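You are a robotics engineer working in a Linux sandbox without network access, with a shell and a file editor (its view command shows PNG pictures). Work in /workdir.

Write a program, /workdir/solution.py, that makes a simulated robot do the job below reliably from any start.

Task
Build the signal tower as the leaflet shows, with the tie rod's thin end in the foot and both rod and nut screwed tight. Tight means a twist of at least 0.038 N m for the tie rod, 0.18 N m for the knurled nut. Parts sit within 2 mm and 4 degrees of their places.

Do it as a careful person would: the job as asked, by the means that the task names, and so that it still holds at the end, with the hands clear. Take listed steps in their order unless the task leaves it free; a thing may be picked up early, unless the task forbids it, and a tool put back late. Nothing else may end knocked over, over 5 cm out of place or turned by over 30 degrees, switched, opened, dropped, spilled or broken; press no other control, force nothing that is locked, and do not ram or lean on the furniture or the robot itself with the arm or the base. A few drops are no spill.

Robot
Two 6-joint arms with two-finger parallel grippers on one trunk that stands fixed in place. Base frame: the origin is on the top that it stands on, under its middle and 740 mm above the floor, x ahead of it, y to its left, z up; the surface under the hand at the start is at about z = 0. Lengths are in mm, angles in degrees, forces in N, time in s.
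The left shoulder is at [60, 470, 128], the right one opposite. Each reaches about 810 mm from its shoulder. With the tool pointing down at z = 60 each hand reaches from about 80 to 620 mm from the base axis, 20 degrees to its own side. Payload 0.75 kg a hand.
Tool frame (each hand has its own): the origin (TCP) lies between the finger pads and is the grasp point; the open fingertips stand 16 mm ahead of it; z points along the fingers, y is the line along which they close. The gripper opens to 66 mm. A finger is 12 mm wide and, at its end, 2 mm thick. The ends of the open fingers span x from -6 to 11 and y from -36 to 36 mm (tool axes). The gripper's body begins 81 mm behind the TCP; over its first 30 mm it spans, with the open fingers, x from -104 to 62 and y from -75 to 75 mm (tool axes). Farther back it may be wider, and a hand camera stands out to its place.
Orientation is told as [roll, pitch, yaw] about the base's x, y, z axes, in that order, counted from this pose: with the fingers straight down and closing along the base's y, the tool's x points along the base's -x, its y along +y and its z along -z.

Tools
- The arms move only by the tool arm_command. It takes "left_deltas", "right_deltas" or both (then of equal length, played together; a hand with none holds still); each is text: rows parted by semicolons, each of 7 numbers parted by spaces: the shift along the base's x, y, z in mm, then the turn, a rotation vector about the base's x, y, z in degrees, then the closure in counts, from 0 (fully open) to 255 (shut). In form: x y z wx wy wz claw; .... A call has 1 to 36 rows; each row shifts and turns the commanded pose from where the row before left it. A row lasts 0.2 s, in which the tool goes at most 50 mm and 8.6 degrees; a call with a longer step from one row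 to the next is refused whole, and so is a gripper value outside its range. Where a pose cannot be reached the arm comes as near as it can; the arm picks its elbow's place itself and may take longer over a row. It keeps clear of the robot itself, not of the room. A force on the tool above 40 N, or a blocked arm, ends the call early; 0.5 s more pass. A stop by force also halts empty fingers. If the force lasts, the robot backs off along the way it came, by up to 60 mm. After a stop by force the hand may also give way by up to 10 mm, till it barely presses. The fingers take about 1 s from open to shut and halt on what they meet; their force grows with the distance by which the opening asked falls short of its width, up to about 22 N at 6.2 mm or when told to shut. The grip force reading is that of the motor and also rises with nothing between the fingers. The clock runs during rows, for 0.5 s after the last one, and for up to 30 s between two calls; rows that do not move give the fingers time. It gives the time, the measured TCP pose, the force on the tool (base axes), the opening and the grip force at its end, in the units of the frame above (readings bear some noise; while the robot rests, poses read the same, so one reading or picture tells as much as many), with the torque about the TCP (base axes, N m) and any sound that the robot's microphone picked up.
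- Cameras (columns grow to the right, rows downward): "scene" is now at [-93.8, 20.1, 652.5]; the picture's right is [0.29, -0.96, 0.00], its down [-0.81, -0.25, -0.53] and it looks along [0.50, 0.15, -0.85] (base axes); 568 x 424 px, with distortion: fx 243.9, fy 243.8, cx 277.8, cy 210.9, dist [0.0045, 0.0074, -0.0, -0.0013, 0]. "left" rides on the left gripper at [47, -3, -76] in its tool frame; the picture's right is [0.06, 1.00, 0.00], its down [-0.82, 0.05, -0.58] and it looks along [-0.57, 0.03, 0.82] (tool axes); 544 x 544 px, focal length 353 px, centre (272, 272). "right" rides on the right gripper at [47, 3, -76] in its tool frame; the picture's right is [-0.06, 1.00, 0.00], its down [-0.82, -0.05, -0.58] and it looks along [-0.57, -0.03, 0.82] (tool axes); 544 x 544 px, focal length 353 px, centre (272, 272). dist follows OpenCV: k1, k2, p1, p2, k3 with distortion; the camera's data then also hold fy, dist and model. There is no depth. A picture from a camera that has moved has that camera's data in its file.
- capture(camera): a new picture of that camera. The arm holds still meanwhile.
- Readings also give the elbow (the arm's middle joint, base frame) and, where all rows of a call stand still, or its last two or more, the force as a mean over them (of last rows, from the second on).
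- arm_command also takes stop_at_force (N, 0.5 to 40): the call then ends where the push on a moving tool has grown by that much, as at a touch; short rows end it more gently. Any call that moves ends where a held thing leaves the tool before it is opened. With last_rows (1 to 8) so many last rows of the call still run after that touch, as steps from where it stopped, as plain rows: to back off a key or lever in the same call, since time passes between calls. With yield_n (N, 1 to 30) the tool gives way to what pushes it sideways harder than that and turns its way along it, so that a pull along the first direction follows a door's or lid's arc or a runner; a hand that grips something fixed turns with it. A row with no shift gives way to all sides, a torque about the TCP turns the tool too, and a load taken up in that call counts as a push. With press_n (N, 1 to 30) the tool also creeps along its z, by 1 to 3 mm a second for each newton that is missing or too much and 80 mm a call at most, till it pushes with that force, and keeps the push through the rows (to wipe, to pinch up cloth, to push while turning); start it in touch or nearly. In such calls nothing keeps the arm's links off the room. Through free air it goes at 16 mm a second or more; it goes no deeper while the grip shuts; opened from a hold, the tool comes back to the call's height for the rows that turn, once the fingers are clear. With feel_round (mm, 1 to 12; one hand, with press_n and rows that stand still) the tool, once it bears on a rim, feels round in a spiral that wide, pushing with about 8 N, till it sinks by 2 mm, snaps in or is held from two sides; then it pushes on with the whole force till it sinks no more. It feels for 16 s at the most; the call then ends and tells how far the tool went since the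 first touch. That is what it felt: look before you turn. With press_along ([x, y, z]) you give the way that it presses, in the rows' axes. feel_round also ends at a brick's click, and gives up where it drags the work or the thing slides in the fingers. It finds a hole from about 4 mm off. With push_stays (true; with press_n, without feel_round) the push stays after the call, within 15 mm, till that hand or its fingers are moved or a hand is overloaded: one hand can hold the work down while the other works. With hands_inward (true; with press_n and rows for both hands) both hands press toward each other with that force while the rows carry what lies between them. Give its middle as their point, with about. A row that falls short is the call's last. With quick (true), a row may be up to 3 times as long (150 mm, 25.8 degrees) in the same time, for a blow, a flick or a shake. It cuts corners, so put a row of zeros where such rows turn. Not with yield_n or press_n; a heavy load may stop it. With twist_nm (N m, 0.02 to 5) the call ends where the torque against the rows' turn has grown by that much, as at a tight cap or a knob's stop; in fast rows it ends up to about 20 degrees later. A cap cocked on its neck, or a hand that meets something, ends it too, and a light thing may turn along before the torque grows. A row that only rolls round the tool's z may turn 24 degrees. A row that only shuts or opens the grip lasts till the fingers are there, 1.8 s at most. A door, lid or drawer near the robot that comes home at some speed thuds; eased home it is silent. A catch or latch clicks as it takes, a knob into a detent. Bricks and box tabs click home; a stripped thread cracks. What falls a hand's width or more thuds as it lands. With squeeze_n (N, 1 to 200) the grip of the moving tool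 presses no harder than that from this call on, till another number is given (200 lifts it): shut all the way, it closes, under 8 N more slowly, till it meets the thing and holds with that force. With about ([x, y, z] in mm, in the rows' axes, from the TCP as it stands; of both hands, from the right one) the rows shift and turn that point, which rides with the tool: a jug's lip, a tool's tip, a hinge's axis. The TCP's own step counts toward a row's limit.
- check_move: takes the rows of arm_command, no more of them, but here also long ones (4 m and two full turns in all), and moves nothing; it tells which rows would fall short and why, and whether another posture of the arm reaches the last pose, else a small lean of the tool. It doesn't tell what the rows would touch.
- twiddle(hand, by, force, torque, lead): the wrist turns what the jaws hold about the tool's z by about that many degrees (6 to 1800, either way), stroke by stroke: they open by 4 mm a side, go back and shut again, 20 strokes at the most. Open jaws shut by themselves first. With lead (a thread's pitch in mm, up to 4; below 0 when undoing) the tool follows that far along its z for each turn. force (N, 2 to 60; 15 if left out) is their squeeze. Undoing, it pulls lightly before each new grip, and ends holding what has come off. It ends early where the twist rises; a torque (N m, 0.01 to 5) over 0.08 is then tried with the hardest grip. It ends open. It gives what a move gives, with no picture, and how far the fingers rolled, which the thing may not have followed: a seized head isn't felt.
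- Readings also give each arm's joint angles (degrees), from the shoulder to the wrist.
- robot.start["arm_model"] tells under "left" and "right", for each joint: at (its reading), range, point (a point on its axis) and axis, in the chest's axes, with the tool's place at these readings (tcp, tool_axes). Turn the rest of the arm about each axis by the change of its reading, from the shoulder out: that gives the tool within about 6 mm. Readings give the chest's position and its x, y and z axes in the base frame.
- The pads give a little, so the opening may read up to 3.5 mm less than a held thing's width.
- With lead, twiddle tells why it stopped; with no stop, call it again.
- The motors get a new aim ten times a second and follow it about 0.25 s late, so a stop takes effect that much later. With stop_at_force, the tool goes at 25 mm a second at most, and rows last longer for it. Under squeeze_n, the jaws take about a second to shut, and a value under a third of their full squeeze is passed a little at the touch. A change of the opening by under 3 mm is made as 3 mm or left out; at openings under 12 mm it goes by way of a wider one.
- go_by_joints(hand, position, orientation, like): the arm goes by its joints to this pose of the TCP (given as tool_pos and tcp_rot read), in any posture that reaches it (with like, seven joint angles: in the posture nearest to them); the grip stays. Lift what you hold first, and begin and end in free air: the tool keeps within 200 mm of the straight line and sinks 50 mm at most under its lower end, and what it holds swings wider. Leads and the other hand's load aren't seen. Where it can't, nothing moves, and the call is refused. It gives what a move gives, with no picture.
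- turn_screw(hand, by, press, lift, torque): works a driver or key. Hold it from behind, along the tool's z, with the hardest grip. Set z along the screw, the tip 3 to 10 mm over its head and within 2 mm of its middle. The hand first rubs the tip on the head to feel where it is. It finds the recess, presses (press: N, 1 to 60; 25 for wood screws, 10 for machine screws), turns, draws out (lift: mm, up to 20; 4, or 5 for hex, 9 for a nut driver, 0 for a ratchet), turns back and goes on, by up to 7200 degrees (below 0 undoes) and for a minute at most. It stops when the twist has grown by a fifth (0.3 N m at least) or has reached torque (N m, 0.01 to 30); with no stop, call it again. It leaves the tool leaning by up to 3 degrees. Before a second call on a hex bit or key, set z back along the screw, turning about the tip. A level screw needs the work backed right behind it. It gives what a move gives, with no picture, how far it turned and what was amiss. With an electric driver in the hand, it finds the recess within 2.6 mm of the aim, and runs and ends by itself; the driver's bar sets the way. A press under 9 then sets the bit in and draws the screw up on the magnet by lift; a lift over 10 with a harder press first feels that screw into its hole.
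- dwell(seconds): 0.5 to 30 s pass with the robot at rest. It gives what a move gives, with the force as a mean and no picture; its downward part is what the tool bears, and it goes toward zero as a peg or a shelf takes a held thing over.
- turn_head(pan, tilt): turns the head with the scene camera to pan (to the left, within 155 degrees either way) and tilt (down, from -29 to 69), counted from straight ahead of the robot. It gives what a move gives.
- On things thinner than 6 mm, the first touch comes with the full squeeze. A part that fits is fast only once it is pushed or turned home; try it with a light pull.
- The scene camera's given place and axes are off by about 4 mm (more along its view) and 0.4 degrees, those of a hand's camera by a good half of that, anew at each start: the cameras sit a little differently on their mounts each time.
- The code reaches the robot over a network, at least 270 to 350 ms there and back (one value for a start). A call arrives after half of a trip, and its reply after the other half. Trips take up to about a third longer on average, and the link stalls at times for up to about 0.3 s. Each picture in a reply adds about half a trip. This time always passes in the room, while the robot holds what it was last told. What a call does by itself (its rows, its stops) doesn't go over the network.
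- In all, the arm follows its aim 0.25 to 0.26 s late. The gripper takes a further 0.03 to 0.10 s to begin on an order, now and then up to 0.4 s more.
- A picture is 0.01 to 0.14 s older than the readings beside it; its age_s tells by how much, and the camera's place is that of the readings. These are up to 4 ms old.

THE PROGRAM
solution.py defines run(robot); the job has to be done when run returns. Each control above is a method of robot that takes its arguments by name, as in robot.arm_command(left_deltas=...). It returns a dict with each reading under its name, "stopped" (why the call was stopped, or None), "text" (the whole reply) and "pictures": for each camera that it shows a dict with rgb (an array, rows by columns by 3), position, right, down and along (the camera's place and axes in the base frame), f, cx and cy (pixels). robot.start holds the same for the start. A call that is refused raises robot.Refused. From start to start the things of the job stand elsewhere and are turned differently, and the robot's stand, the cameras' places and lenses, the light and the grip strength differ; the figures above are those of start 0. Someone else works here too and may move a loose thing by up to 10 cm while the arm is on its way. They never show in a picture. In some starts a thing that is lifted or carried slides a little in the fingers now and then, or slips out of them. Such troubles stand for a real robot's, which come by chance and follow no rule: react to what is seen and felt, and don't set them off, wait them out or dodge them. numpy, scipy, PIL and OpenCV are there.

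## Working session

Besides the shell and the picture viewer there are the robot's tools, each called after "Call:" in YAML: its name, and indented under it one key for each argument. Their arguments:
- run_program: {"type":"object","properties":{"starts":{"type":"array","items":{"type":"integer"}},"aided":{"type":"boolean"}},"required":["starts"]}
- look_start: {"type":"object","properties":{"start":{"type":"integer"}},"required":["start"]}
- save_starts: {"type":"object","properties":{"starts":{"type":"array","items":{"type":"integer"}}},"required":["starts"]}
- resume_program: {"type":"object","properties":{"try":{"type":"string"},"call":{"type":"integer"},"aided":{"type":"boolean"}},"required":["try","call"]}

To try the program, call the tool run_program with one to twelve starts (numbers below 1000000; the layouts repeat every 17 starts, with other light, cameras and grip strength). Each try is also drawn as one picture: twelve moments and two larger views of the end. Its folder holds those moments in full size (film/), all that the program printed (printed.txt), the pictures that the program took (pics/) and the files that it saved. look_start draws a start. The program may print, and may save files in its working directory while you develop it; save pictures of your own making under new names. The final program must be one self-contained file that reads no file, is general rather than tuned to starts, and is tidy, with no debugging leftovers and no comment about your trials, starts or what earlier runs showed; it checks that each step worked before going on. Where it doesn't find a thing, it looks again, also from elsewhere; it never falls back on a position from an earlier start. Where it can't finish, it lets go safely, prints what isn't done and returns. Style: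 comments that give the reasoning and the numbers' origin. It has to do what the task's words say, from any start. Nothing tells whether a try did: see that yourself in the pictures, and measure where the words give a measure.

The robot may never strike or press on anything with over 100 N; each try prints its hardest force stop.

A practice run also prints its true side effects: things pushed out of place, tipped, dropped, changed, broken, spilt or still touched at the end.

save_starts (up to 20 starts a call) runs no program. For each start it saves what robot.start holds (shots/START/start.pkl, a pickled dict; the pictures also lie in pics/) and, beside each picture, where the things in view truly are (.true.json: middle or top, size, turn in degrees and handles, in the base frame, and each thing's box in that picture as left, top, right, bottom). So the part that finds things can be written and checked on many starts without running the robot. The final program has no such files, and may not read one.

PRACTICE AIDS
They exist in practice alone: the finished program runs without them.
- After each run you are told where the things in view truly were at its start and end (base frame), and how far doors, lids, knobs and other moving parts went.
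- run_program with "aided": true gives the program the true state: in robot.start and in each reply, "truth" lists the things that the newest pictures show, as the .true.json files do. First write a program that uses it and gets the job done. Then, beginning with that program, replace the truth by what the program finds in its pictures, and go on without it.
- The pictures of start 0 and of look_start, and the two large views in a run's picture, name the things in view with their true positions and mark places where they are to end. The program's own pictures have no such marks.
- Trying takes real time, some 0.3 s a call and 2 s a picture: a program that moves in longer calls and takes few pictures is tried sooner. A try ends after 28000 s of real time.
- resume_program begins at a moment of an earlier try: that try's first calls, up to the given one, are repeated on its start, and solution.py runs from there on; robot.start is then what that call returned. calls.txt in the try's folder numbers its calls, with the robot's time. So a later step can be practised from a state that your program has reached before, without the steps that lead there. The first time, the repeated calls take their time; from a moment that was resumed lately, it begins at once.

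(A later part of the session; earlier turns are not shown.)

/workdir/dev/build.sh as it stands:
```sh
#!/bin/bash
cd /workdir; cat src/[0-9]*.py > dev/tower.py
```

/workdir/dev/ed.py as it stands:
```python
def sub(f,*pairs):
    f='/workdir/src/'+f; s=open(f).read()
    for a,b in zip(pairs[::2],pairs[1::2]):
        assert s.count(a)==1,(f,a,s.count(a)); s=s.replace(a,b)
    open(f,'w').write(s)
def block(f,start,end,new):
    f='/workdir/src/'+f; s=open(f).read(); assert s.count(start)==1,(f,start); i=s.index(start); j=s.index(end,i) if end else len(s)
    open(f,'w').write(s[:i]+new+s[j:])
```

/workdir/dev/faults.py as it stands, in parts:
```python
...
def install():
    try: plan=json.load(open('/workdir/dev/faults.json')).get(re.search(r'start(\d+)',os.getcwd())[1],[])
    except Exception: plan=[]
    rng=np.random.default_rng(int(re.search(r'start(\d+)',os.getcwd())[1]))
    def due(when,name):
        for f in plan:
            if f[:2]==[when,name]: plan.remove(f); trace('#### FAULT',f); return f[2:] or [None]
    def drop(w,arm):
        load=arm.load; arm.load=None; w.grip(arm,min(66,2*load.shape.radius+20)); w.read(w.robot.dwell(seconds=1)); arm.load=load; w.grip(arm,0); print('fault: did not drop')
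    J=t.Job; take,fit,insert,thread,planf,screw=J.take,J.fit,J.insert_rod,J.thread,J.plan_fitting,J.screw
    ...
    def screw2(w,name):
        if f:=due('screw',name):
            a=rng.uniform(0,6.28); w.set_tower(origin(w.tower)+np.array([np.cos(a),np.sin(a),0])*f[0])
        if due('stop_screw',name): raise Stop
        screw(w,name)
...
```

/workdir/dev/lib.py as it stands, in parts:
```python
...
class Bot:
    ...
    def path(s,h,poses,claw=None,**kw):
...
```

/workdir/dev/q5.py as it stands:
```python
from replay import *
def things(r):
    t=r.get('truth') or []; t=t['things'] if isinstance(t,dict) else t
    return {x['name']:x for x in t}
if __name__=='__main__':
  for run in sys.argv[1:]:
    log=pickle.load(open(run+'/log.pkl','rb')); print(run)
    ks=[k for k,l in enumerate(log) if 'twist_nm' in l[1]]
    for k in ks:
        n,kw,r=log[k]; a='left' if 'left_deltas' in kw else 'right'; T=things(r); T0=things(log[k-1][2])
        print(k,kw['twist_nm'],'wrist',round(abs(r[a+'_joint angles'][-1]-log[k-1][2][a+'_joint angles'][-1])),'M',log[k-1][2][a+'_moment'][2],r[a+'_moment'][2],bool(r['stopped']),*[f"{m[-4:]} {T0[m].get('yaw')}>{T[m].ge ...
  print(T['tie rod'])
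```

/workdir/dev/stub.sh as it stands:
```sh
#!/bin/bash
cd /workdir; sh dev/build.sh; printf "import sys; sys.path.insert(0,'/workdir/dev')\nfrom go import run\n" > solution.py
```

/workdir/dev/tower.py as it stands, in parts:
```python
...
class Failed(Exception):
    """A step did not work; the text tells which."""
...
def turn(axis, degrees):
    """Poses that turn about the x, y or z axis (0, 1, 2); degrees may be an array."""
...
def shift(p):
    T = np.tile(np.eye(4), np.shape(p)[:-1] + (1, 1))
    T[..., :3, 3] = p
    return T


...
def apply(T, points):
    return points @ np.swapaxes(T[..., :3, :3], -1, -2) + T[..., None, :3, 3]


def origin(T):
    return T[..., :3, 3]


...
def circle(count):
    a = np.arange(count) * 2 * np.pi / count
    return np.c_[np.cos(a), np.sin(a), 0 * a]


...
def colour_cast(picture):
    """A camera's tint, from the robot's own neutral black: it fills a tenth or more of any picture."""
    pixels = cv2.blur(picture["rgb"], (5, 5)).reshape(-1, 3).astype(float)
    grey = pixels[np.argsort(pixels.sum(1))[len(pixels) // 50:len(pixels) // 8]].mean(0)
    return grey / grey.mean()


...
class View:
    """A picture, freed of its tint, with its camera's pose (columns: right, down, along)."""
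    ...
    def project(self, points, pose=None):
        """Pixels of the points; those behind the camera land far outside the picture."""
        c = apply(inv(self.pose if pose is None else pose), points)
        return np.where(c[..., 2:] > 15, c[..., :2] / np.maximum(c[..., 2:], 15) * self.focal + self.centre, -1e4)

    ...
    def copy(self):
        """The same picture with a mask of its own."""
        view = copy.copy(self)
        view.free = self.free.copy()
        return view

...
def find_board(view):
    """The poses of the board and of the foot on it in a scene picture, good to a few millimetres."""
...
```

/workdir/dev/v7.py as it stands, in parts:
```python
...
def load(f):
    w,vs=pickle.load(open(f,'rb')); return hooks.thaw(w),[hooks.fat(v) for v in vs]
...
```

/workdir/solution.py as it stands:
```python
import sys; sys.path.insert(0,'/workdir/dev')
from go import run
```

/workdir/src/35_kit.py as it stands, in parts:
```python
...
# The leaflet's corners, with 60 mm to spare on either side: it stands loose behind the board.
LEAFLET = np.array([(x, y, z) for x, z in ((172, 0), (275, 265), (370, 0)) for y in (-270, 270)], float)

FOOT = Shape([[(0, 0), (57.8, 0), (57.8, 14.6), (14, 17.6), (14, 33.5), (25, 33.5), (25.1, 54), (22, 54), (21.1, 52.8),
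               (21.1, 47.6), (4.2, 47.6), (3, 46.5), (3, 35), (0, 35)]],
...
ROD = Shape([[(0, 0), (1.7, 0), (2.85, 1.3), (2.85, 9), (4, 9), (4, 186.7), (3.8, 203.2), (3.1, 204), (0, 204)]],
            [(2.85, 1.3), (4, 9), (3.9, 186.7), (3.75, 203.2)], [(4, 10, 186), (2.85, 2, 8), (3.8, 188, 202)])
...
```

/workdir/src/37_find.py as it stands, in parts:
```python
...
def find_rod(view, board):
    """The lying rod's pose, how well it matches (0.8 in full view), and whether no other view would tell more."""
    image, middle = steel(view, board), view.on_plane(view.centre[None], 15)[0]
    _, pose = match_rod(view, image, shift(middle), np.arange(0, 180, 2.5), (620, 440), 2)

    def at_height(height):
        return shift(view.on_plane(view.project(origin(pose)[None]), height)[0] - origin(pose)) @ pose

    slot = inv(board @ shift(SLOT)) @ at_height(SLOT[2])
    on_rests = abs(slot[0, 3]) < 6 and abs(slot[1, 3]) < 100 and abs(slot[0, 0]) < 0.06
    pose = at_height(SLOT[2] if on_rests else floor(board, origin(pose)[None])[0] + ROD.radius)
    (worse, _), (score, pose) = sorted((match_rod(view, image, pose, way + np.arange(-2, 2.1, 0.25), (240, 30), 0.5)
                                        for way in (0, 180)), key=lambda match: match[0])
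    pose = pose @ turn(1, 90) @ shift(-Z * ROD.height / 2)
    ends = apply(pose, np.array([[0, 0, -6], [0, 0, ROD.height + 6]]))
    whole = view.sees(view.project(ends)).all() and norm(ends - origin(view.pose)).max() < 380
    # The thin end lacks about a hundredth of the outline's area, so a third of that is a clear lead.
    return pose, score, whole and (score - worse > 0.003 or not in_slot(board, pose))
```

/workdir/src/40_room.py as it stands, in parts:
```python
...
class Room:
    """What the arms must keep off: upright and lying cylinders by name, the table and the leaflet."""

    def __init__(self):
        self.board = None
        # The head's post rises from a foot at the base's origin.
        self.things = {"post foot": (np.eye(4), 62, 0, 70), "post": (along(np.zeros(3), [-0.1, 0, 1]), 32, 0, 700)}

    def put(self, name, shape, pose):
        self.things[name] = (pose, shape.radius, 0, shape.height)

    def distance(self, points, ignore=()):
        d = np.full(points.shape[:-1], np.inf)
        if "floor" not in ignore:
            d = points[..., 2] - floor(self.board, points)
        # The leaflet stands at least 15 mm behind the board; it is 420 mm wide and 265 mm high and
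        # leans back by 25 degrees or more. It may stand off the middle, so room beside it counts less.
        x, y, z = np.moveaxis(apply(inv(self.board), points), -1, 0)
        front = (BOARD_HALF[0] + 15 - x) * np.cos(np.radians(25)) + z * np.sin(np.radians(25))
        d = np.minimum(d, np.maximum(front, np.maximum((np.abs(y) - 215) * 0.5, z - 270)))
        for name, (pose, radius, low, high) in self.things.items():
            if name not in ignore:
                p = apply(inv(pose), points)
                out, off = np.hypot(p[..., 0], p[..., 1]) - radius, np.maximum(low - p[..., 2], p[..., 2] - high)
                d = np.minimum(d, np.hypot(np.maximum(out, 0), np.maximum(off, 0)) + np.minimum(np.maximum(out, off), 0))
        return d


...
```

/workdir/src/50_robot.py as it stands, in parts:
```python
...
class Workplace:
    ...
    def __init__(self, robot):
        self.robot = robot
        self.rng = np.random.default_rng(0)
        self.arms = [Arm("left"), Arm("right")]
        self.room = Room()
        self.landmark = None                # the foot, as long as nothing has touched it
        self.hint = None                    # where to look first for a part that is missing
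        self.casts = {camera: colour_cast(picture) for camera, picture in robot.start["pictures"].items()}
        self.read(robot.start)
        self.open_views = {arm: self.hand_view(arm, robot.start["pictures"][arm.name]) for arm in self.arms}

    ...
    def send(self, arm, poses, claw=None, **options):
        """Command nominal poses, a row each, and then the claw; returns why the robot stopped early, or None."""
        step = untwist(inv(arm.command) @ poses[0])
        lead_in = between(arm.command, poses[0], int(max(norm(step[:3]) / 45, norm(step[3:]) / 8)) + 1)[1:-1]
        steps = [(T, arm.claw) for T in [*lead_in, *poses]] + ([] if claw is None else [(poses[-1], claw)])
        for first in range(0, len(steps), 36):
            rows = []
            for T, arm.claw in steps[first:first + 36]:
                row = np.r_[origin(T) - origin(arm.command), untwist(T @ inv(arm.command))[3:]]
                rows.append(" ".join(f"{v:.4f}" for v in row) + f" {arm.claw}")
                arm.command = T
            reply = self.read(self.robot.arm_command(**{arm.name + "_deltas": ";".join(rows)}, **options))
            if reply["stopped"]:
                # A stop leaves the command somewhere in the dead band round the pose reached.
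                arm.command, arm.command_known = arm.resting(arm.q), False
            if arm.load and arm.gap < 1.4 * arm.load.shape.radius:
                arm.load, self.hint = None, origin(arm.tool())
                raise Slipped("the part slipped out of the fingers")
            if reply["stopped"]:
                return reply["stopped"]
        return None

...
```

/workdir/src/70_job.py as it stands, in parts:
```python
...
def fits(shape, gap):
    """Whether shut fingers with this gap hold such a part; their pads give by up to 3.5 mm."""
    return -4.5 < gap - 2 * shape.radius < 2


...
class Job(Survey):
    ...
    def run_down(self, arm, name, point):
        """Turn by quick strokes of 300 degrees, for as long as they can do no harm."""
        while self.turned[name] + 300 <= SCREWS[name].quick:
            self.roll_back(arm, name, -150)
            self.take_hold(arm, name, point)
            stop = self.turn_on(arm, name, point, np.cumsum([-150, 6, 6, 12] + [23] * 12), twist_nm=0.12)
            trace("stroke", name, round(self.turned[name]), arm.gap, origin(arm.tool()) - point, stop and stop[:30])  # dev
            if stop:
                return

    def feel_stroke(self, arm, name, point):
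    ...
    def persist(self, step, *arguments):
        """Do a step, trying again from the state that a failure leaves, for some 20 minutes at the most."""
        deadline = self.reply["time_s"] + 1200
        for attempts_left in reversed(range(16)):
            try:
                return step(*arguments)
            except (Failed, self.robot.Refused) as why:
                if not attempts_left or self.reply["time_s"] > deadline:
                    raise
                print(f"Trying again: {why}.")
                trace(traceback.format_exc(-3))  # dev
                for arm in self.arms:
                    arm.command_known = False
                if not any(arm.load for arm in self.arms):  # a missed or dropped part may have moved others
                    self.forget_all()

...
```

```bash
cd /workdir; python3 - <<'E'
import sys; sys.path.insert(0,'dev')
from ed import *
sub('35_kit.py','''(370, 0)) for y in (-270, 270)], float)
''','''(370, 0)) for y in (-270, 270)], float)
WALL = 385.0                                    # the table ends at a wall this far behind the board's middle
''')
sub('40_room.py','''by name, the table and the leaflet."""''','''by name, the table, the leaflet and the wall."""''',
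'''        d = np.minimum(d, np.maximum(front, np.maximum((np.abs(y) - 215) * 0.5, z - 270)))
''','''        d = np.minimum(d, np.maximum(front, np.maximum((np.abs(y) - 215) * 0.5, z - 270)))
        d = np.minimum(d, WALL - 45 - x)                    # the board may stand aslant to the wall
''')
sub('37_find.py','''    pose = pose @ turn(1, 90) @ shift(-Z * ROD.height / 2)
    ends =''','''    if (inv(board) @ pose)[0, 3] > WALL - 100:              # the table's edge would pass for a rod
        score = 0.0
    pose = pose @ turn(1, 90) @ shift(-Z * ROD.height / 2)
    ends =''')
sub('50_robot.py','''            if arm.load and arm.gap < 1.4 * arm.load.shape.radius:
''','''            if arm.load and arm.gap < 1.4 * arm.load.shape.radius - 3:      # the pads give by some 3 mm
''',
'''        self.casts = {camera''','''        self.bumps = 0                      # how often an arm has met something in what was taken for free air
        self.casts = {camera''',
'''            if stop:
                raise Failed(f"the {arm.name} arm was stopped on its way: {stop}")''','''            if stop:
                self.bumps += 1
                raise Failed(f"the {arm.name} arm was stopped on its way: {stop}")''')
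sub('70_job.py','''    return -4.5 < gap - 2 * shape.radius < 2''','''    return -5 < gap - 2 * shape.radius < 2''',
'''        """Do a step, trying again from the state that a failure leaves, for some 20 minutes at the most."""''',
'''        """Do a step, trying again from the state that a failure leaves, for some 20 minutes at the most.

        Once the arms have met things three times, the room is not as it is thought to be, and nothing is tried twice.
        """''',
'''                if not attempts_left or self.reply["time_s"] > deadline:''','''                if not attempts_left or self.reply["time_s"] > deadline or self.bumps >= 3:''')
E
sh dev/stub.sh; grep -l "stopped on its way" runs/*/printed.txt runs/*/trace.txt | head -20; python3 - <<'E'
import json,glob,numpy as np
for s in range(17):
    t=json.load(open(glob.glob(f'/workdir/shots/{s}/pics/*scene*.true.json')[0]))['things']
    d={x['name']:x for x in t}
    b=d['tower kit board']; l=d.get('signal tower leaflet')
    print(s,b['centre'],b['yaw'],l and l['centre'],l and l['yaw'])
E
```

```text
runs/046_start87/printed.txt
runs/046_start87/trace.txt
0 [260.0, 20.0, 13.0] -90.0 [527.0, 17.0, 133.0] -90.0
1 [210.0, 20.0, 13.0] -90.0 [481.0, 26.0, 133.0] -90.0
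2 [210.0, -30.0, 13.0] -90.0 [475.0, -30.0, 133.0] -90.0
3 [310.0, -80.0, 13.0] -90.0 [577.0, -79.0, 133.0] -91.0Traceback (most recent call last):
  File "<stdin>", line 5, in <module>
KeyError: 'tower kit board'
```

```bash
cd /workdir; cat > dev/w8.py <<'E'
import sys,pickle; sys.path.insert(0,'/workdir/dev')
from tower import *
ims=[]
for s in (0,2,3,4,7,9,11,13,15):
    st=pickle.load(open(f'/workdir/shots/{s}/start.pkl','rb')); p=st['pictures']['scene']; v=View(p,colour_cast(p))
    b=find_board(v)[0]; im=v.raw.copy()
    for y in np.arange(-900,901,60):
        u=v.project(apply(b,np.array([[WALL,y,0.]])))[0]
        cv2.circle(im,(int(u[0]),int(u[1])),1,(255,0,0),-1)
    print(s,origin(b).round(),np.degrees(np.arctan2(b[1,0],b[0,0])).round(1))
    ims.append(im)
cv2.imwrite('/workdir/pics/wall.png',np.vstack([np.hstack(ims[i:i+3]) for i in (0,3,6)])[...,::-1])
E
python3 dev/w8.py
```

```text
0 [255.  17.   0.] -0.6
2 [210. -31.   0.] 0.2
3 [319. -79.   0.] 0.2
4 [203. -30.   0.] -0.2
7 [252.  19.   0.] 0.2
9 [212.  24.   0.] 0.6
11 [308. -37.   0.] -0.0
13 [307.  72.   0.] 0.4
15 [312. -31.   0.] -0.0
```

View /workdir/pics/wall.png

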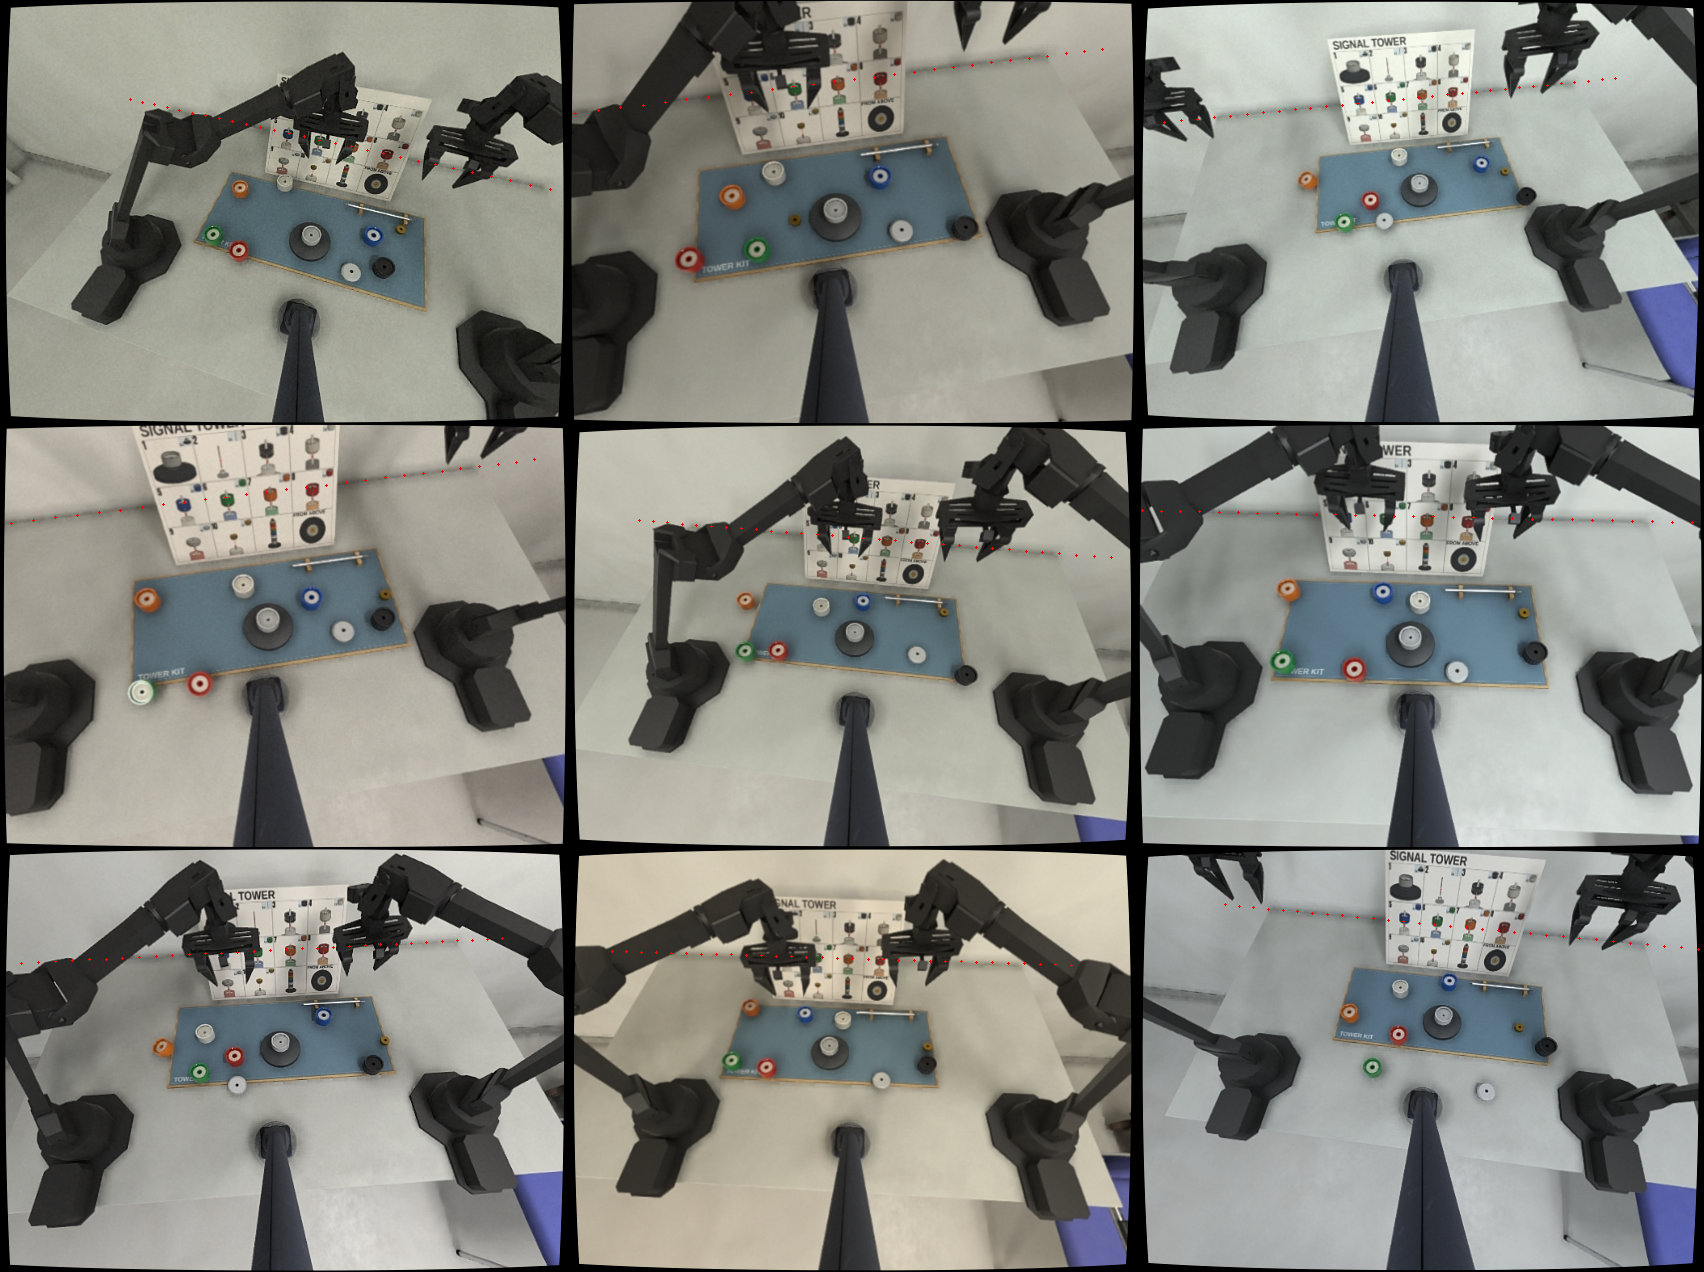

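```bash
cd /workdir; python3 - <<'E'
import sys,json; sys.path.insert(0,'dev')
from ed import *
sub('40_room.py','''        d = np.minimum(d, WALL - 45 - x)                    # the board may stand aslant to the wall
''','''        d = np.minimum(d, WALL - 25 - x)                    # seen only from afar, so with 25 mm to spare
''')
f=json.load(open('dev/faults.json'))
f.update({"91":[["carry","rod",0.5],["stop_screw","rod"]],"92":[["carry","rod",0.95],["stop_screw","rod"]],"93":[["over","rod",20],["stop_screw","rod"]],"94":[["over","rod",4],["stop","rod"]],"95":[["carry","rod",0.7],["stop_screw","rod"]]})
f["86"]=[["over","rod",10],["stop","rod"]]
json.dump(f,open('dev/faults.json','w'))
E
sh dev/stub.sh
```

```text
(no output)
```

Call:
run_program:
  starts: [86,87,91,92,93,94,95]
  aided: true

```text
start 86: the program ran to its end; ended at 709 s after 418 calls; force stops 5, the hardest at 45 N; side effects: sg rod is still touched; picture: runs/047_start86/film.png
truly, at the start (base frame, mm): buzzer middle [105.0, -297.0, 26.0], turned 37.0 degrees; white lamp tier middle [338.0, 148.0, 26.0], turned 173.0 degrees; blue lamp tier middle [194.0, -135.0, 26.0], turned -170.0 degrees; green lamp tier middle [99.0, 318.0, 26.0], turned 65.0 degrees; orange lamp tier middle [207.0, 284.0, 26.0], turned 143.0 degrees; red lamp tier middle [72.0, 212.0, 26.0], turned 149.0 degrees; tower cover middle [53.0, -123.0, 14.0], turned -169.0 degrees; tie rod middle [316.0, -158.0, 25.0], turned 0.0 degrees; knurled nut middle [188.0, -252.0, 17.0], turned 0.0 degrees
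truly, at the end (base frame, mm): buzzer middle [104.0, -299.0, 26.0], turned 37.0 degrees; white lamp tier middle [365.0, 117.0, 21.0], turned 164.0 degrees; blue lamp tier middle [193.0, -137.0, 26.0], turned -170.0 degrees; green lamp tier middle [99.0, 316.0, 26.0], turned 65.0 degrees; orange lamp tier middle [207.0, 282.0, 26.0], turned 143.0 degrees; red lamp tier middle [72.0, 210.0, 26.0], turned 149.0 degrees; tower cover middle [53.0, -124.0, 14.0], turned -172.0 degrees; tie rod middle [163.0, -43.0, 143.0], turned 118.0 degrees; knurled nut middle [187.0, -254.0, 17.0], turned 0.0 degrees; tower foot middle [161.0, 12.0, 36.0], turned -97.0 degrees; tower kit board middle [210.0, 18.0, 13.0], turned -90.0 degrees; signal tower leaflet middle [482.0, 26.0, 133.0], turned -90.0 degrees
The rod slipped over its place; it may have come down there.
Trying again: the fingers have lost their hold of the rod.
Trying again: the fingers shut to 2 mm at the rod.
Trying again: the fingers shut to 1 mm at the rod.
Trying again: there is no place to put the part down.
Trying again: the rod could not be made out in the fingers.
Trying again: the rod's tip did not find the hole.
Trying again: it found no way there; nothing moved.
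Trying again: there is no place to put the part down.
Trying again: there is no place to put the part down.
Trying again: there is no place to put the part down.
Trying again: there is no place to put the part down.
Trying again: there is no place to put the part down.
Trying again: there is no place to put the part down.
Trying again: there is no place to put the part down.
Trying again: there is no place to put the part down.
GIVING UP there is no place to put the part down
Trying again: there is no place to put the part down.
Trying again: there is no place to put the part down.
Trying again: there is no place to put the part down.
Trying again: there is no place to put the part down.
Trying again: there is no place to put the part down.
Trying again: there is no place to put the part down.
Trying again: there is no place to put the part down.
Trying again: there is no place to put the part down.
Trying again: there is no place to put the part down.
Trying again: there is no place to put the part down.
Trying again: there is no place to put the part down.
Trying again: there is no place to put the part down.
Trying again: there is no place to put the part down.
Trying again: there is no place to put the part down.
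Trying again: there is no place to put the part down.
The left arm stays where it is: there is no place to put the part down.
END 0 {} 708.4 cpu 78

start 87: the program ran to its end; ended at 262 s after 175 calls; force stops 0; side effects: sg rod is still touched; picture: runs/047_start87/film.png
truly, at the start (base frame, mm): buzzer middle [88.0, -304.0, 26.0], turned 50.0 degrees; white lamp tier middle [295.0, 99.0, 26.0], turned 57.0 degrees; blue lamp tier middle [243.0, -147.0, 26.0], turned 149.0 degrees; green lamp tier middle [111.0, 146.0, 26.0], turned 12.0 degrees; orange lamp tier middle [247.0, 197.0, 26.0], turned 178.0 degrees; red lamp tier middle [113.0, 287.0, 26.0], turned 101.0 degrees; tower cover middle [107.0, -167.0, 19.0], turned -143.0 degrees; tie rod middle [316.0, -208.0, 25.0], turned 0.0 degrees; knurled nut middle [170.0, 62.0, 17.0], turned 166.0 degrees; signal tower leaflet middle [475.0, -30.0, 133.0], turned -90.0 degrees; tower kit board middle [210.0, -30.0, 13.0], turned -90.0 degrees; tower foot middle [165.0, -30.0, 36.0], turned -90.0 degrees
truly, at the end (base frame, mm): buzzer middle [88.0, -304.0, 26.0], turned 50.0 degrees; white lamp tier middle [248.0, 140.0, 26.0], turned 49.0 degrees; blue lamp tier middle [243.0, -147.0, 26.0], turned 149.0 degrees; green lamp tier middle [111.0, 146.0, 26.0], turned 12.0 degrees; orange lamp tier middle [247.0, 197.0, 26.0], turned 178.0 degrees; red lamp tier middle [113.0, 287.0, 26.0], turned 101.0 degrees; tower cover middle [107.0, -167.0, 19.0], turned -143.0 degrees; tie rod middle [197.0, 36.0, 89.0], turned -106.0 degrees; knurled nut middle [170.0, 63.0, 17.0], turned 166.0 degrees; tower kit board middle [210.0, -30.0, 13.0], turned -90.0 degrees; tower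 foot middle [165.0, -30.0, 36.0], turned -90.0 degrees; signal tower leaflet middle [475.0, -30.0, 133.0], turned -90.0 degrees
Trying again: the part slipped out of the fingers.
Trying again: there is no place to put the part down.
Trying again: there is no place to put the part down.
Trying again: there is no place to put the part down.
Trying again: there is no place to put the part down.
Trying again: there is no place to put the part down.
Trying again: there is no place to put the part down.
Trying again: there is no place to put the part down.
Trying again: there is no place to put the part down.
Trying again: there is no place to put the part down.
Trying again: there is no place to put the part down.
Trying again: there is no place to put the part down.
Trying again: there is no place to put the part down.
Trying again: there is no place to put the part down.
Trying again: there is no place to put the part down.
GIVING UP there is no place to put the part down
Trying again: there is no place to put the part down.
Trying again: there is no place to put the part down.
Trying again: there is no place to put the part down.
Trying again: there is no place to put the part down.
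Trying again: there is no place to put the part down.
Trying again: there is no place to put the part down.
Trying again: there is no place to put the part down.
Trying again: there is no place to put the part down.
Trying again: there is no place to put the part down.
Trying again: there is no place to put the part down.
Trying again: there is no place to put the part down.
Trying again: there is no place to put the part down.
Trying again: there is no place to put the part down.
Trying again: there is no place to put the part down.
Trying again: there is no place to put the part down.
The left arm stays where it is: there is no place to put the part down.
END 0 {} 260.8 cpu 22

start 91: the program ran to its end; ended at 1321 s after 717 calls; force stops 0; side effects: none; picture: runs/047_start91/film.png
truly, at the start (base frame, mm): buzzer middle [151.0, -256.0, 21.0], turned 173.0 degrees; white lamp tier middle [321.0, -101.0, 26.0], turned 69.0 degrees; blue lamp tier middle [372.0, 72.0, 26.0], turned 107.0 degrees; green lamp tier middle [149.0, 244.0, 21.0], turned 117.0 degrees; orange lamp tier middle [411.0, 362.0, 18.0], turned 89.0 degrees; red lamp tier middle [202.0, 143.0, 26.0], turned -54.0 degrees; tower cover middle [186.0, -147.0, 19.0], turned 35.0 degrees; tie rod middle [416.0, -158.0, 25.0], turned 0.0 degrees; knurled nut middle [302.0, -310.0, 10.0], turned -160.0 degrees; tower foot middle [265.0, 20.0, 36.0], turned -90.0 degrees; tower kit board middle [310.0, 20.0, 13.0], turned -90.0 degrees; signal tower leaflet middle [575.0, 22.0, 133.0], turned -89.0 degrees
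truly, at the end (base frame, mm): buzzer middle [151.0, -256.0, 21.0], turned 173.0 degrees; white lamp tier middle [321.0, -101.0, 26.0], turned 69.0 degrees; blue lamp tier middle [372.0, 72.0, 26.0], turned 107.0 degrees; green lamp tier middle [149.0, 244.0, 21.0], turned 117.0 degrees; orange lamp tier middle [411.0, 362.0, 18.0], turned 89.0 degrees; red lamp tier middle [202.0, 143.0, 26.0], turned -54.0 degrees; tower cover middle [186.0, -147.0, 19.0], turned 35.0 degrees; tie rod middle [333.0, -18.0, 13.0], turned -67.0 degrees; knurled nut middle [302.0, -310.0, 10.0], turned -160.0 degrees
Trying again: the part slipped out of the fingers.
Trying again: the rod could not be taken.
Trying again: the rod could not be taken.
Trying again: the rod could not be taken.
Trying again: the rod could not be taken.
Trying again: the rod could not be taken.
Trying again: the rod could not be taken.
Trying again: the rod could not be taken.
GIVING UP the rod could not be taken
END 0 {} 1320.8 cpu 104

start 92: the program ran to its end; ended at 192 s after 112 calls; force stops 0; side effects: none; picture: runs/047_start92/film.png
truly, at the start (base frame, mm): buzzer middle [131.0, -288.0, 26.0], turned -103.0 degrees; white lamp tier middle [305.0, 132.0, 26.0], turned -18.0 degrees; blue lamp tier middle [338.0, 5.0, 26.0], turned 179.0 degrees; green lamp tier middle [133.0, 320.0, 26.0], turned 135.0 degrees; orange lamp tier middle [308.0, 377.0, 17.0], turned 165.0 degrees; red lamp tier middle [145.0, 229.0, 26.0], turned 64.0 degrees; tower cover middle [180.0, -161.0, 19.0], turned 165.0 degrees; tie rod middle [366.0, -158.0, 25.0], turned 0.0 degrees; knurled nut middle [331.0, -248.0, 17.0], turned 95.0 degrees; signal tower leaflet middle [529.0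, 0.0, 133.0], turned -90.0 degrees; tower kit board middle [260.0, 20.0, 13.0], turned -90.0 degrees; tower foot middle [215.0, 20.0, 36.0], turned -90.0 degrees
truly, at the end (base frame, mm): buzzer middle [131.0, -288.0, 26.0], turned -103.0 degrees; white lamp tier middle [305.0, 132.0, 26.0], turned -18.0 degrees; blue lamp tier middle [338.0, 5.0, 26.0], turned 179.0 degrees; green lamp tier middle [133.0, 320.0, 26.0], turned 135.0 degrees; orange lamp tier middle [308.0, 377.0, 17.0], turned 165.0 degrees; red lamp tier middle [145.0, 229.0, 26.0], turned 64.0 degrees; tower cover middle [180.0, -161.0, 19.0], turned 165.0 degrees; tie rod middle [215.0, 20.0, 156.0], turned -171.0 degrees; knurled nut middle [331.0, -248.0, 17.0], turned 95.0 degrees; tower kit board middle [260.0, 20.0, 13.0], turned -90.0 degrees; tower foot middle [215.0, 20.0, 36.0], turned -90.0 degrees; signal tower leaflet middle [529.0, 0.0, 133.0], turned -90.0 degrees
fault: did not drop
STOP ['rod'] 191.8

start 93: the program ran to its end; ended at 1424 s after 698 calls; force stops 0; side effects: none; picture: runs/047_start93/film.png
truly, at the start (base frame, mm): buzzer middle [245.0, -339.0, 26.0], turned 90.0 degrees; white lamp tier middle [400.0, 57.0, 26.0], turned -14.0 degrees; blue lamp tier middle [374.0, -56.0, 26.0], turned 50.0 degrees; green lamp tier middle [179.0, 135.0, 26.0], turned 101.0 degrees; orange lamp tier middle [316.0, 238.0, 26.0], turned 77.0 degrees; red lamp tier middle [197.0, 304.0, 22.0], turned 24.0 degrees; tower cover middle [72.0, -209.0, 10.0], turned -49.0 degrees; tie rod middle [416.0, -208.0, 25.0], turned 0.0 degrees; knurled nut middle [313.0, -328.0, 17.0], turned 97.0 degrees; tower foot middle [265.0, -30.0, 36.0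], turned -90.0 degrees; tower kit board middle [310.0, -30.0, 13.0], turned -90.0 degrees
truly, at the end (base frame, mm): buzzer middle [245.0, -339.0, 26.0], turned 90.0 degrees; white lamp tier middle [400.0, 57.0, 26.0], turned -14.0 degrees; blue lamp tier middle [374.0, -56.0, 26.0], turned 50.0 degrees; green lamp tier middle [179.0, 135.0, 26.0], turned 101.0 degrees; orange lamp tier middle [316.0, 238.0, 26.0], turned 77.0 degrees; red lamp tier middle [197.0, 304.0, 22.0], turned 24.0 degrees; tower cover middle [72.0, -209.0, 10.0], turned -49.0 degrees; tie rod middle [442.0, -214.0, 16.0], turned 35.0 degrees; knurled nut middle [313.0, -328.0, 17.0], turned 97.0 degrees
Trying again: the part slipped out of the fingers.
Trying again: the rod was not found.
Trying again: the fingers shut to 0 mm at the rod.
Trying again: the fingers shut to 0 mm at the rod.
Trying again: the rod was not found.
Trying again: the fingers shut to 0 mm at the rod.
GIVING UP the rod was not found
END 0 {} 1423.7 cpu 178

start 94: the program ran to its end; ended at 1388 s after 672 calls; force stops 0; side effects: none; picture: runs/047_start94/film.png
truly, at the start (base frame, mm): buzzer middle [146.0, -269.0, 26.0], turned 78.0 degrees; white lamp tier middle [274.0, 0.0, 26.0], turned -139.0 degrees; blue lamp tier middle [299.0, 94.0, 26.0], turned 52.0 degrees; green lamp tier middle [107.0, 308.0, 26.0], turned 74.0 degrees; orange lamp tier middle [301.0, 337.0, 26.0], turned 76.0 degrees; red lamp tier middle [93.0, 143.0, 26.0], turned 68.0 degrees; tower cover middle [98.0, -88.0, 19.0], turned 35.0 degrees; tie rod middle [316.0, -158.0, 25.0], turned 0.0 degrees; knurled nut middle [255.0, -261.0, 17.0], turned -27.0 degrees; signal tower leaflet middle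 [475.0, 38.0, 133.0], turned -91.0 degrees; tower kit board middle [210.0, 20.0, 13.0], turned -90.0 degrees; tower foot middle [165.0, 20.0, 36.0], turned -90.0 degrees
truly, at the end (base frame, mm): buzzer middle [146.0, -269.0, 26.0], turned 78.0 degrees; white lamp tier middle [274.0, 0.0, 26.0], turned -140.0 degrees; blue lamp tier middle [299.0, 94.0, 26.0], turned 52.0 degrees; green lamp tier middle [107.0, 308.0, 26.0], turned 74.0 degrees; orange lamp tier middle [301.0, 337.0, 26.0], turned 76.0 degrees; red lamp tier middle [93.0, 143.0, 26.0], turned 68.0 degrees; tower cover middle [98.0, -88.0, 19.0], turned 35.0 degrees; tie rod middle [83.0, 93.0, 37.0], turned -113.0 degrees; knurled nut middle [255.0, -261.0, 17.0], turned -27.0 degrees
The rod slipped over its place; it may have come down there.
Trying again: the fingers have lost their hold of the rod.
Trying again: the rod was not found.
Trying again: the rod was not found.
Trying again: the rod was not found.
Trying again: the rod was not found.
GIVING UP the rod was not found
END 0 {} 1387.9 cpu 131

start 95: the program ran to its end; ended at 783 s after 473 calls; force stops 0; side effects: none; picture: runs/047_start95/film.png
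truly, at the start (base frame, mm): buzzer middle [55.0, -220.0, 22.0], turned 26.0 degrees; white lamp tier middle [324.0, 30.0, 26.0], turned -46.0 degrees; blue lamp tier middle [264.0, -75.0, 26.0], turned 101.0 degrees; green lamp tier middle [53.0, 136.0, 21.0], turned -146.0 degrees; orange lamp tier middle [289.0, 333.0, 26.0], turned -77.0 degrees; red lamp tier middle [15.0, 227.0, 17.0], turned -113.0 degrees; tower cover middle [75.0, -103.0, 19.0], turned -23.0 degrees; tie rod middle [316.0, -158.0, 25.0], turned 0.0 degrees; knurled nut middle [234.0, -331.0, 8.0], turned 75.0 degrees; signal tower leaflet middle [473.0, -31.0, 133.0], turned -90.0 degrees; tower kit board middle [210.0, 20.0, 13.0], turned -90.0 degrees; tower foot middle [165.0, 20.0, 36.0], turned -90.0 degrees
truly, at the end (base frame, mm): buzzer middle [55.0, -220.0, 22.0], turned 26.0 degrees; white lamp tier middle [324.0, 30.0, 26.0], turned -46.0 degrees; blue lamp tier middle [265.0, -77.0, 26.0], turned 96.0 degrees; green lamp tier middle [53.0, 136.0, 21.0], turned -146.0 degrees; orange lamp tier middle [289.0, 333.0, 26.0], turned -77.0 degrees; red lamp tier middle [15.0, 227.0, 17.0], turned -113.0 degrees; tower cover middle [75.0, -103.0, 19.0], turned -23.0 degrees; tie rod middle [165.0, 20.0, 156.0], turned -136.0 degrees; knurled nut middle [234.0, -331.0, 8.0], turned 75.0 degrees; tower kit board middle [210.0, 20.0, 13.0], turned -90.0 degrees; tower foot middle [165.0, 20.0, 36.0], turned -90.0 degrees; signal tower leaflet middle [473.0, -31.0, 133.0], turned -90.0 degrees
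Trying again: the part slipped out of the fingers.
Trying again: the rod could not be taken.
Trying again: the part slipped out of the fingers.
STOP ['rod'] 783.1
```

```bash
cd /workdir; ls runs | wc -l; ls runs | sed 's/_.*//' | uniq -c | tr '\n' ' '; echo; for d in runs/*; do n=$(grep -c -i "slipped" $d/printed.txt 2>/dev/null); f=$(grep -c "FAULT" $d/trace.txt 2>/dev/null); if [ "$n" != "0" ]; then echo $d slipped=$n faults=$f; fi; done; cat dev/q7.py
```

```text
149
      1 002       1 003       1 004       2 006       1 007       1 008       1 009       1 010       1 011       1 012       1 013       1 014       1 015       1 016       1 017       1 018       1 019       1 020       1 021       1 022       1 023       1 024       1 025       1 026       1 027       2 028       8 029       9 030       4 031      12 032       1 033       1 034       1 035       2 036      12 037       8 038       8 039       8 040       8 041       4 042       8 043       6 044       8 045       6 046       7 047 
runs/036_start45 slipped=1 faults=0
runs/040_start415 slipped=1 faults=
runs/040_start727 slipped=2 faults=
runs/041_start57 slipped=1 faults=0
runs/041_start727 slipped=1 faults=0
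runs/043_start60 slipped=1 faults=2
runs/043_start61 slipped=1 faults=2
runs/043_start62 slipped=1 faults=2
runs/043_start64 slipped=1 faults=2
runs/043_start66 slipped=1 faults=2
runs/045_start78 slipped=3 faults=3
runs/045_start79 slipped=3 faults=3
runs/045_start80 slipped=2 faults=3
runs/045_start81 slipped=2 faults=3
runs/045_start82 slipped=1 faults=3
runs/045_start83 slipped=1 faults=1
runs/045_start84 slipped=1 faults=0
runs/046_start83 slipped=1 faults=2
runs/046_start86 slipped=1 faults=2
runs/046_start87 slipped=1 faults=1
runs/046_start88 slipped=2 faults=2
runs/046_start89 slipped=5 faults=2
runs/046_start90 slipped=1 faults=2
runs/047_start86 slipped=1 faults=1
runs/047_start87 slipped=1 faults=1
runs/047_start91 slipped=1 faults=1
runs/047_start93 slipped=1 faults=0
runs/047_start94 slipped=1 faults=1
runs/047_start95 slipped=2 faults=2
from q5 import *
run,a,b=sys.argv[1],int(sys.argv[2]),int(sys.argv[3]); names=sys.argv[4:]
log=pickle.load(open(run+'/log.pkl','rb'))
for k in range(a,b+1):
    n,kw,r=log[k]
    if 'left_tool_pos' not in r: continue
    s='left' if 'left_deltas' in kw or kw.get('hand')=='left' else 'right'; T=things(r); rows=kw.get(s+'_deltas','').split(';')
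    print(k,n[:3],s[0],len(rows),rows[-1][-3:],r[s+'_tool_pos'],np.delete(r[s+'_joint angles'],2).tolist(),'F',r[s+'_wrist_force'],r[s+'_finger_gap'],'STOP' if r['stopped'] else '',*[f"{[int(v) for v in x['centre']]}t{x.get('tilt')}" for q in names for m,x in T.items() if q in m])
```

View /workdir/runs/047_start86/film.png

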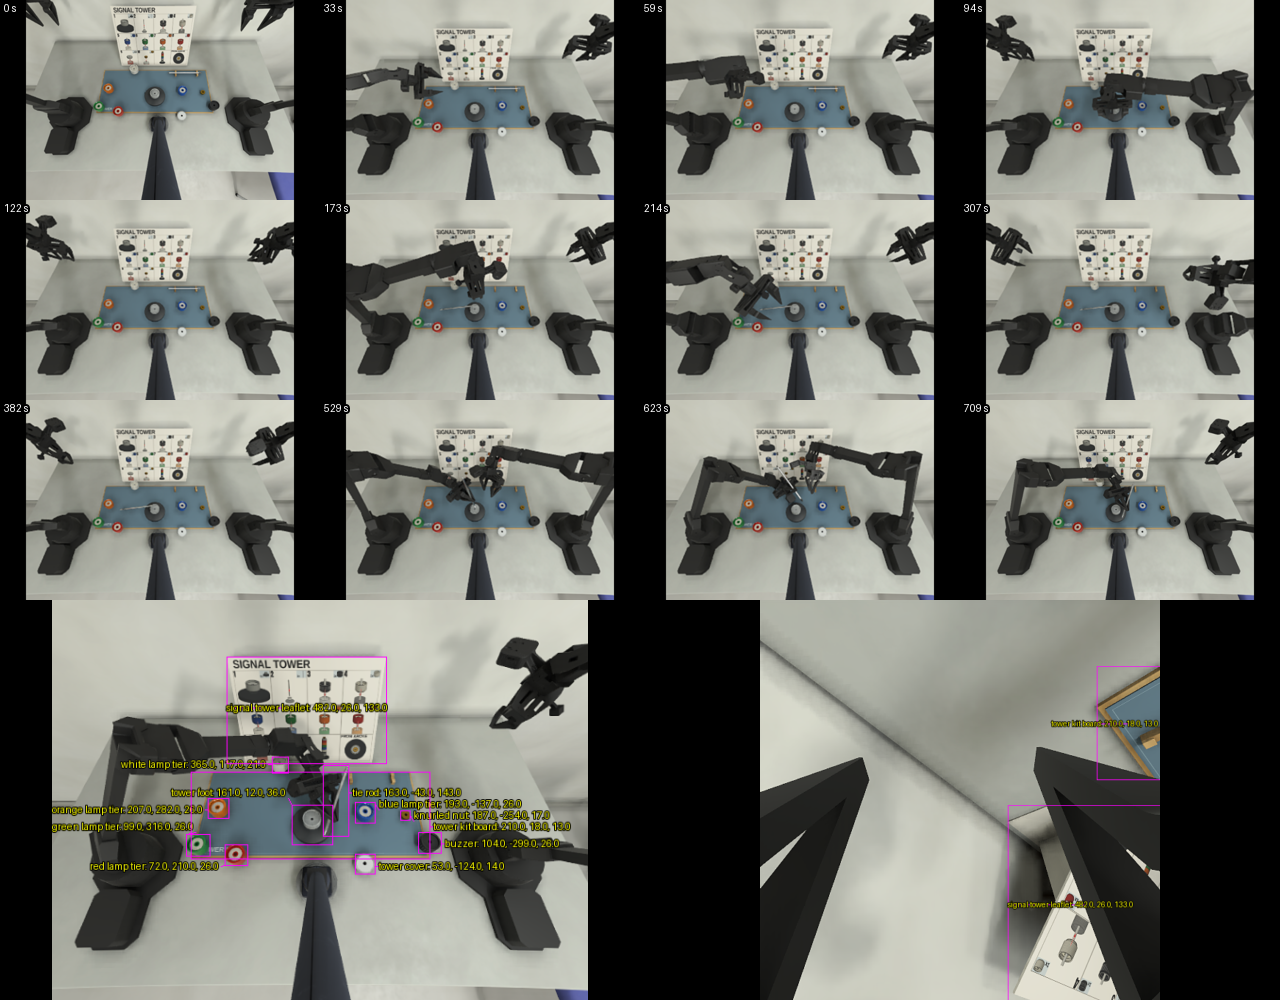

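```bash
cd /workdir; grep -n -v "^ *File\|^ *\^\|Traceback\|^    " runs/047_start93/trace.txt | cut -c1-220 | sed -n 1,60p
```

```text
1:[28 38] tower 0.87 [-4.7  2.3 -0.1] [ 0.1 -0. ]
2:[68 101] found red [-113.9  334.5   21.5] 13
3:[68 101] found orange [  6.  268.1  25.5] 0
4:[68 101] found green [-130.8  164.5   25. ] 0
5:[68 101] found blue [ 63.8 -25.6  25.7] 0
6:[68 101] found nut [   3.5 -298.    16. ] 3
7:[68 101] found buzzer [ -64.6 -308.9   25.1] 0
8:[68 101] found white [89.7 87.3 26.2] 0
9:[68 101] found cover [-238.4 -178.     9.5] 1
10:[68 101] found rod [ 102.5 -169.4   25. ] 90
11:[68 101] found rod [ 106.2 -178.5   25. ] 90
12:[68 101] ==== CHECKPOINT prepared
13:[73 119] confirm rod 0.58 [0.1 0.  0. ] True
14:[73 119] found rod [ 106.3 -178.5   25. ] 90
15:[75 124]    settle [ 0.7 -0.1 -0.4]
16:[76 125] take rod [ 1.8 -1.  -0.7] 7.0 [ 24.2  18.2 110.1  38.9  44.2 -86.3]
25:tower.Slipped: the part slipped out of the fingers
26:
27:[85 143] found blue [ 64.  -26.2  26.1] 0
28:[85 143] found buzzer [ -66.2 -309.    25.1] 2
29:[85 143] found rod [ 104.8 -246.5   13. ] 90
30:[89 152] found nut [   2.5 -297.8   18.1] 6
31:[89 152] found rod [ 102.9 -247.6   13. ] 90
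32:[93 161] found orange [  6.3 267.5  26.1] 1
33:[105 192] found red [-112.9  333.6   22.5] 18
34:[105 192] found white [90.1 87.8 26.2] 0
35:[111 207] found green [-131.   166.4   24.1] 0
36:[111 207] found cover [-237.9 -178.5    9.4] 1
37:[116 218] confirm rod 0.36 [ 5.  -1.8 -0. ] False
38:[197 379] found red [-113.4  333.9   20.9] 19
39:[197 379] found orange [  6.1 268.   26.2] 1
40:[197 379] found green [-131.1  165.1   24.7] 0
41:[203 394] found cover [-237.9 -178.1   10.1] 0
42:[207 403] found nut [   2.9 -298.1   17.1] 3
43:[207 403] found buzzer [ -65.2 -308.6   24.7] 1
44:[219 428] found blue [ 64.  -25.9  25.9] 1
45:[219 428] found white [88.9 86.7 27.8] 1
55:tower.Failed: the rod was not found
56:
57:[233 458] found blue [ 64.2 -26.4  26.6] 1
58:[233 458] found nut [   2.8 -298.    17.3] 3
59:[233 458] found buzzer [ -65.7 -309.9   24.2] 1
60:[233 458] found rod [ 107.1 -255.8   13. ] 90
61:[237 466] found rod [ 108.6 -248.    13. ] 90
62:[241 474] found white [89.9 86.6 25.1] 1
63:[247 488] found red [-113.4  333.5   22.1] 19
64:[247 488] found orange [  5.9 267.9  25.6] 0
65:[247 488] found green [-131.1  164.7   25.4] 1
66:[254 508] found cover [-238.8 -179.1    9.4] 2
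67:[259 519] confirm rod 0.37 [-1.3  0.5  0. ] True
68:[259 519] found rod [ 107.3 -247.5   13. ] 90
69:[261 524]    settle [ 0.7 -0.7 -0.1]
70:[262 526] take rod [ 1.3 -0.2 -0. ] 0.0 [ 23.9  12.8 114.1   0.8  50.9 -39.9]
80:tower.Failed: the fingers shut to 0 mm at the rod
81:
82:[270 538] found nut [   2.5 -298.3   17.8] 5
83:[274 546] found buzzer [ -64.7 -309.3   28. ] 3
84:[274 546] found cover [-238.7 -178.     9.2] 1
85:[281 564] found orange [  6.3 267.8  25.8] 0
86:[281 564] found blue [ 64.2 -25.7  25.9] 0
```

```bash
cd /workdir; for d in runs/036_start45 runs/040_start415 runs/040_start727 runs/041_start57 runs/041_start727 runs/045_start84; do echo $d; grep -i slipped $d/printed.txt; grep -B3 -A0 "Traceback" $d/trace.txt 2>/dev/null | cut -c1-200 | head -8; done
```

```text
runs/036_start45
Trying again: the part slipped out of the fingers.
[209 422] confirm white 0.79 [ 0.6 -0.1 -0.5] True
[209 422] found white [ 15.1 217.8  26. ] 1
[212 431] take white [-0.5 -0.7  1. ] 47.5 [-26.3  16.7 124.1 -62.3  51.9 -49.5]
[213 433] Traceback (most recent call last):
--
[472 936] stroke nut 719 22.8 [ -1.8   4.9 244.9] stopped in row 6 (right hand): the torque grew by the amount
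[475 943] stroke nut 749 23.3 [ -2.    5.3 244.8] stopped in row 5 (right hand): the torque grew by the amount
[478 948] stroke nut 755 23.3 [ -2.6   6.6 244.8] stopped in row 4 (right hand): the torque grew by the amount
runs/040_start415
Trying again: the part slipped out of the fingers.
runs/040_start727
Trying again: the part slipped out of the fingers.
Trying again: the part slipped out of the fingers.
runs/041_start57
Trying again: the part slipped out of the fingers.
[425 741] confirm red 0.99 [-0.  -0.7  1.4] True
[425 741] found red [-108.   122.7   25.7] 1
[428 749] take red [ 0.7 -0.8  0.9] 47.5 [-42.5  16.6 123.4 -59.3  58.9 -44.8]
[429 751] Traceback (most recent call last):
--
[496 883] lower 253 [-1.5  0.9 -1.2] [2.5, 5.9, 1.8] None
[497 885] lower 246 [ 0.2 -1.2  0.5] [2.0, 4.9, 1.3] None
[500 889] lower 233 [-1.   0.7  7.3] [3.1, 4.0, 4.2] None
runs/041_start727
Trying again: the part slipped out of the fingers.
[218 422] lower 253 [-0.1 -0.3 -0.4] [4.4, 7.1, 2.5] None
[219 424] lower 246 [-0.6 -0.8  0.4] [3.8, 6.4, 2.5] None
[221 427] lower 233 [-1.3  0.6  7.7] [3.3, 4.5, 3.3] None
[222 429] Traceback (most recent call last):
--
[270 527] confirm green 0.99 [-0.3 -0.2 -0. ] True
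[270 527] found green [-96.4 281.7  25.4] 2
[274 537] take green [0.1 0.2 0.2] 47.0 [-34.9  18.6 121.6  -1.3  88.3   0.8]
runs/045_start84
Trying again: the part slipped out of the fingers.
[307 558] found green [-97.3 334.8  21. ] 16
[309 564]    settle [ 0.  -0.4 -0.5]
[310 566] take green [-0.1 -0.6 -0.4] 47.3 [-34.2   4.5 135.7  11.8  75.1  21.7]
[312 570] Traceback (most recent call last):
```

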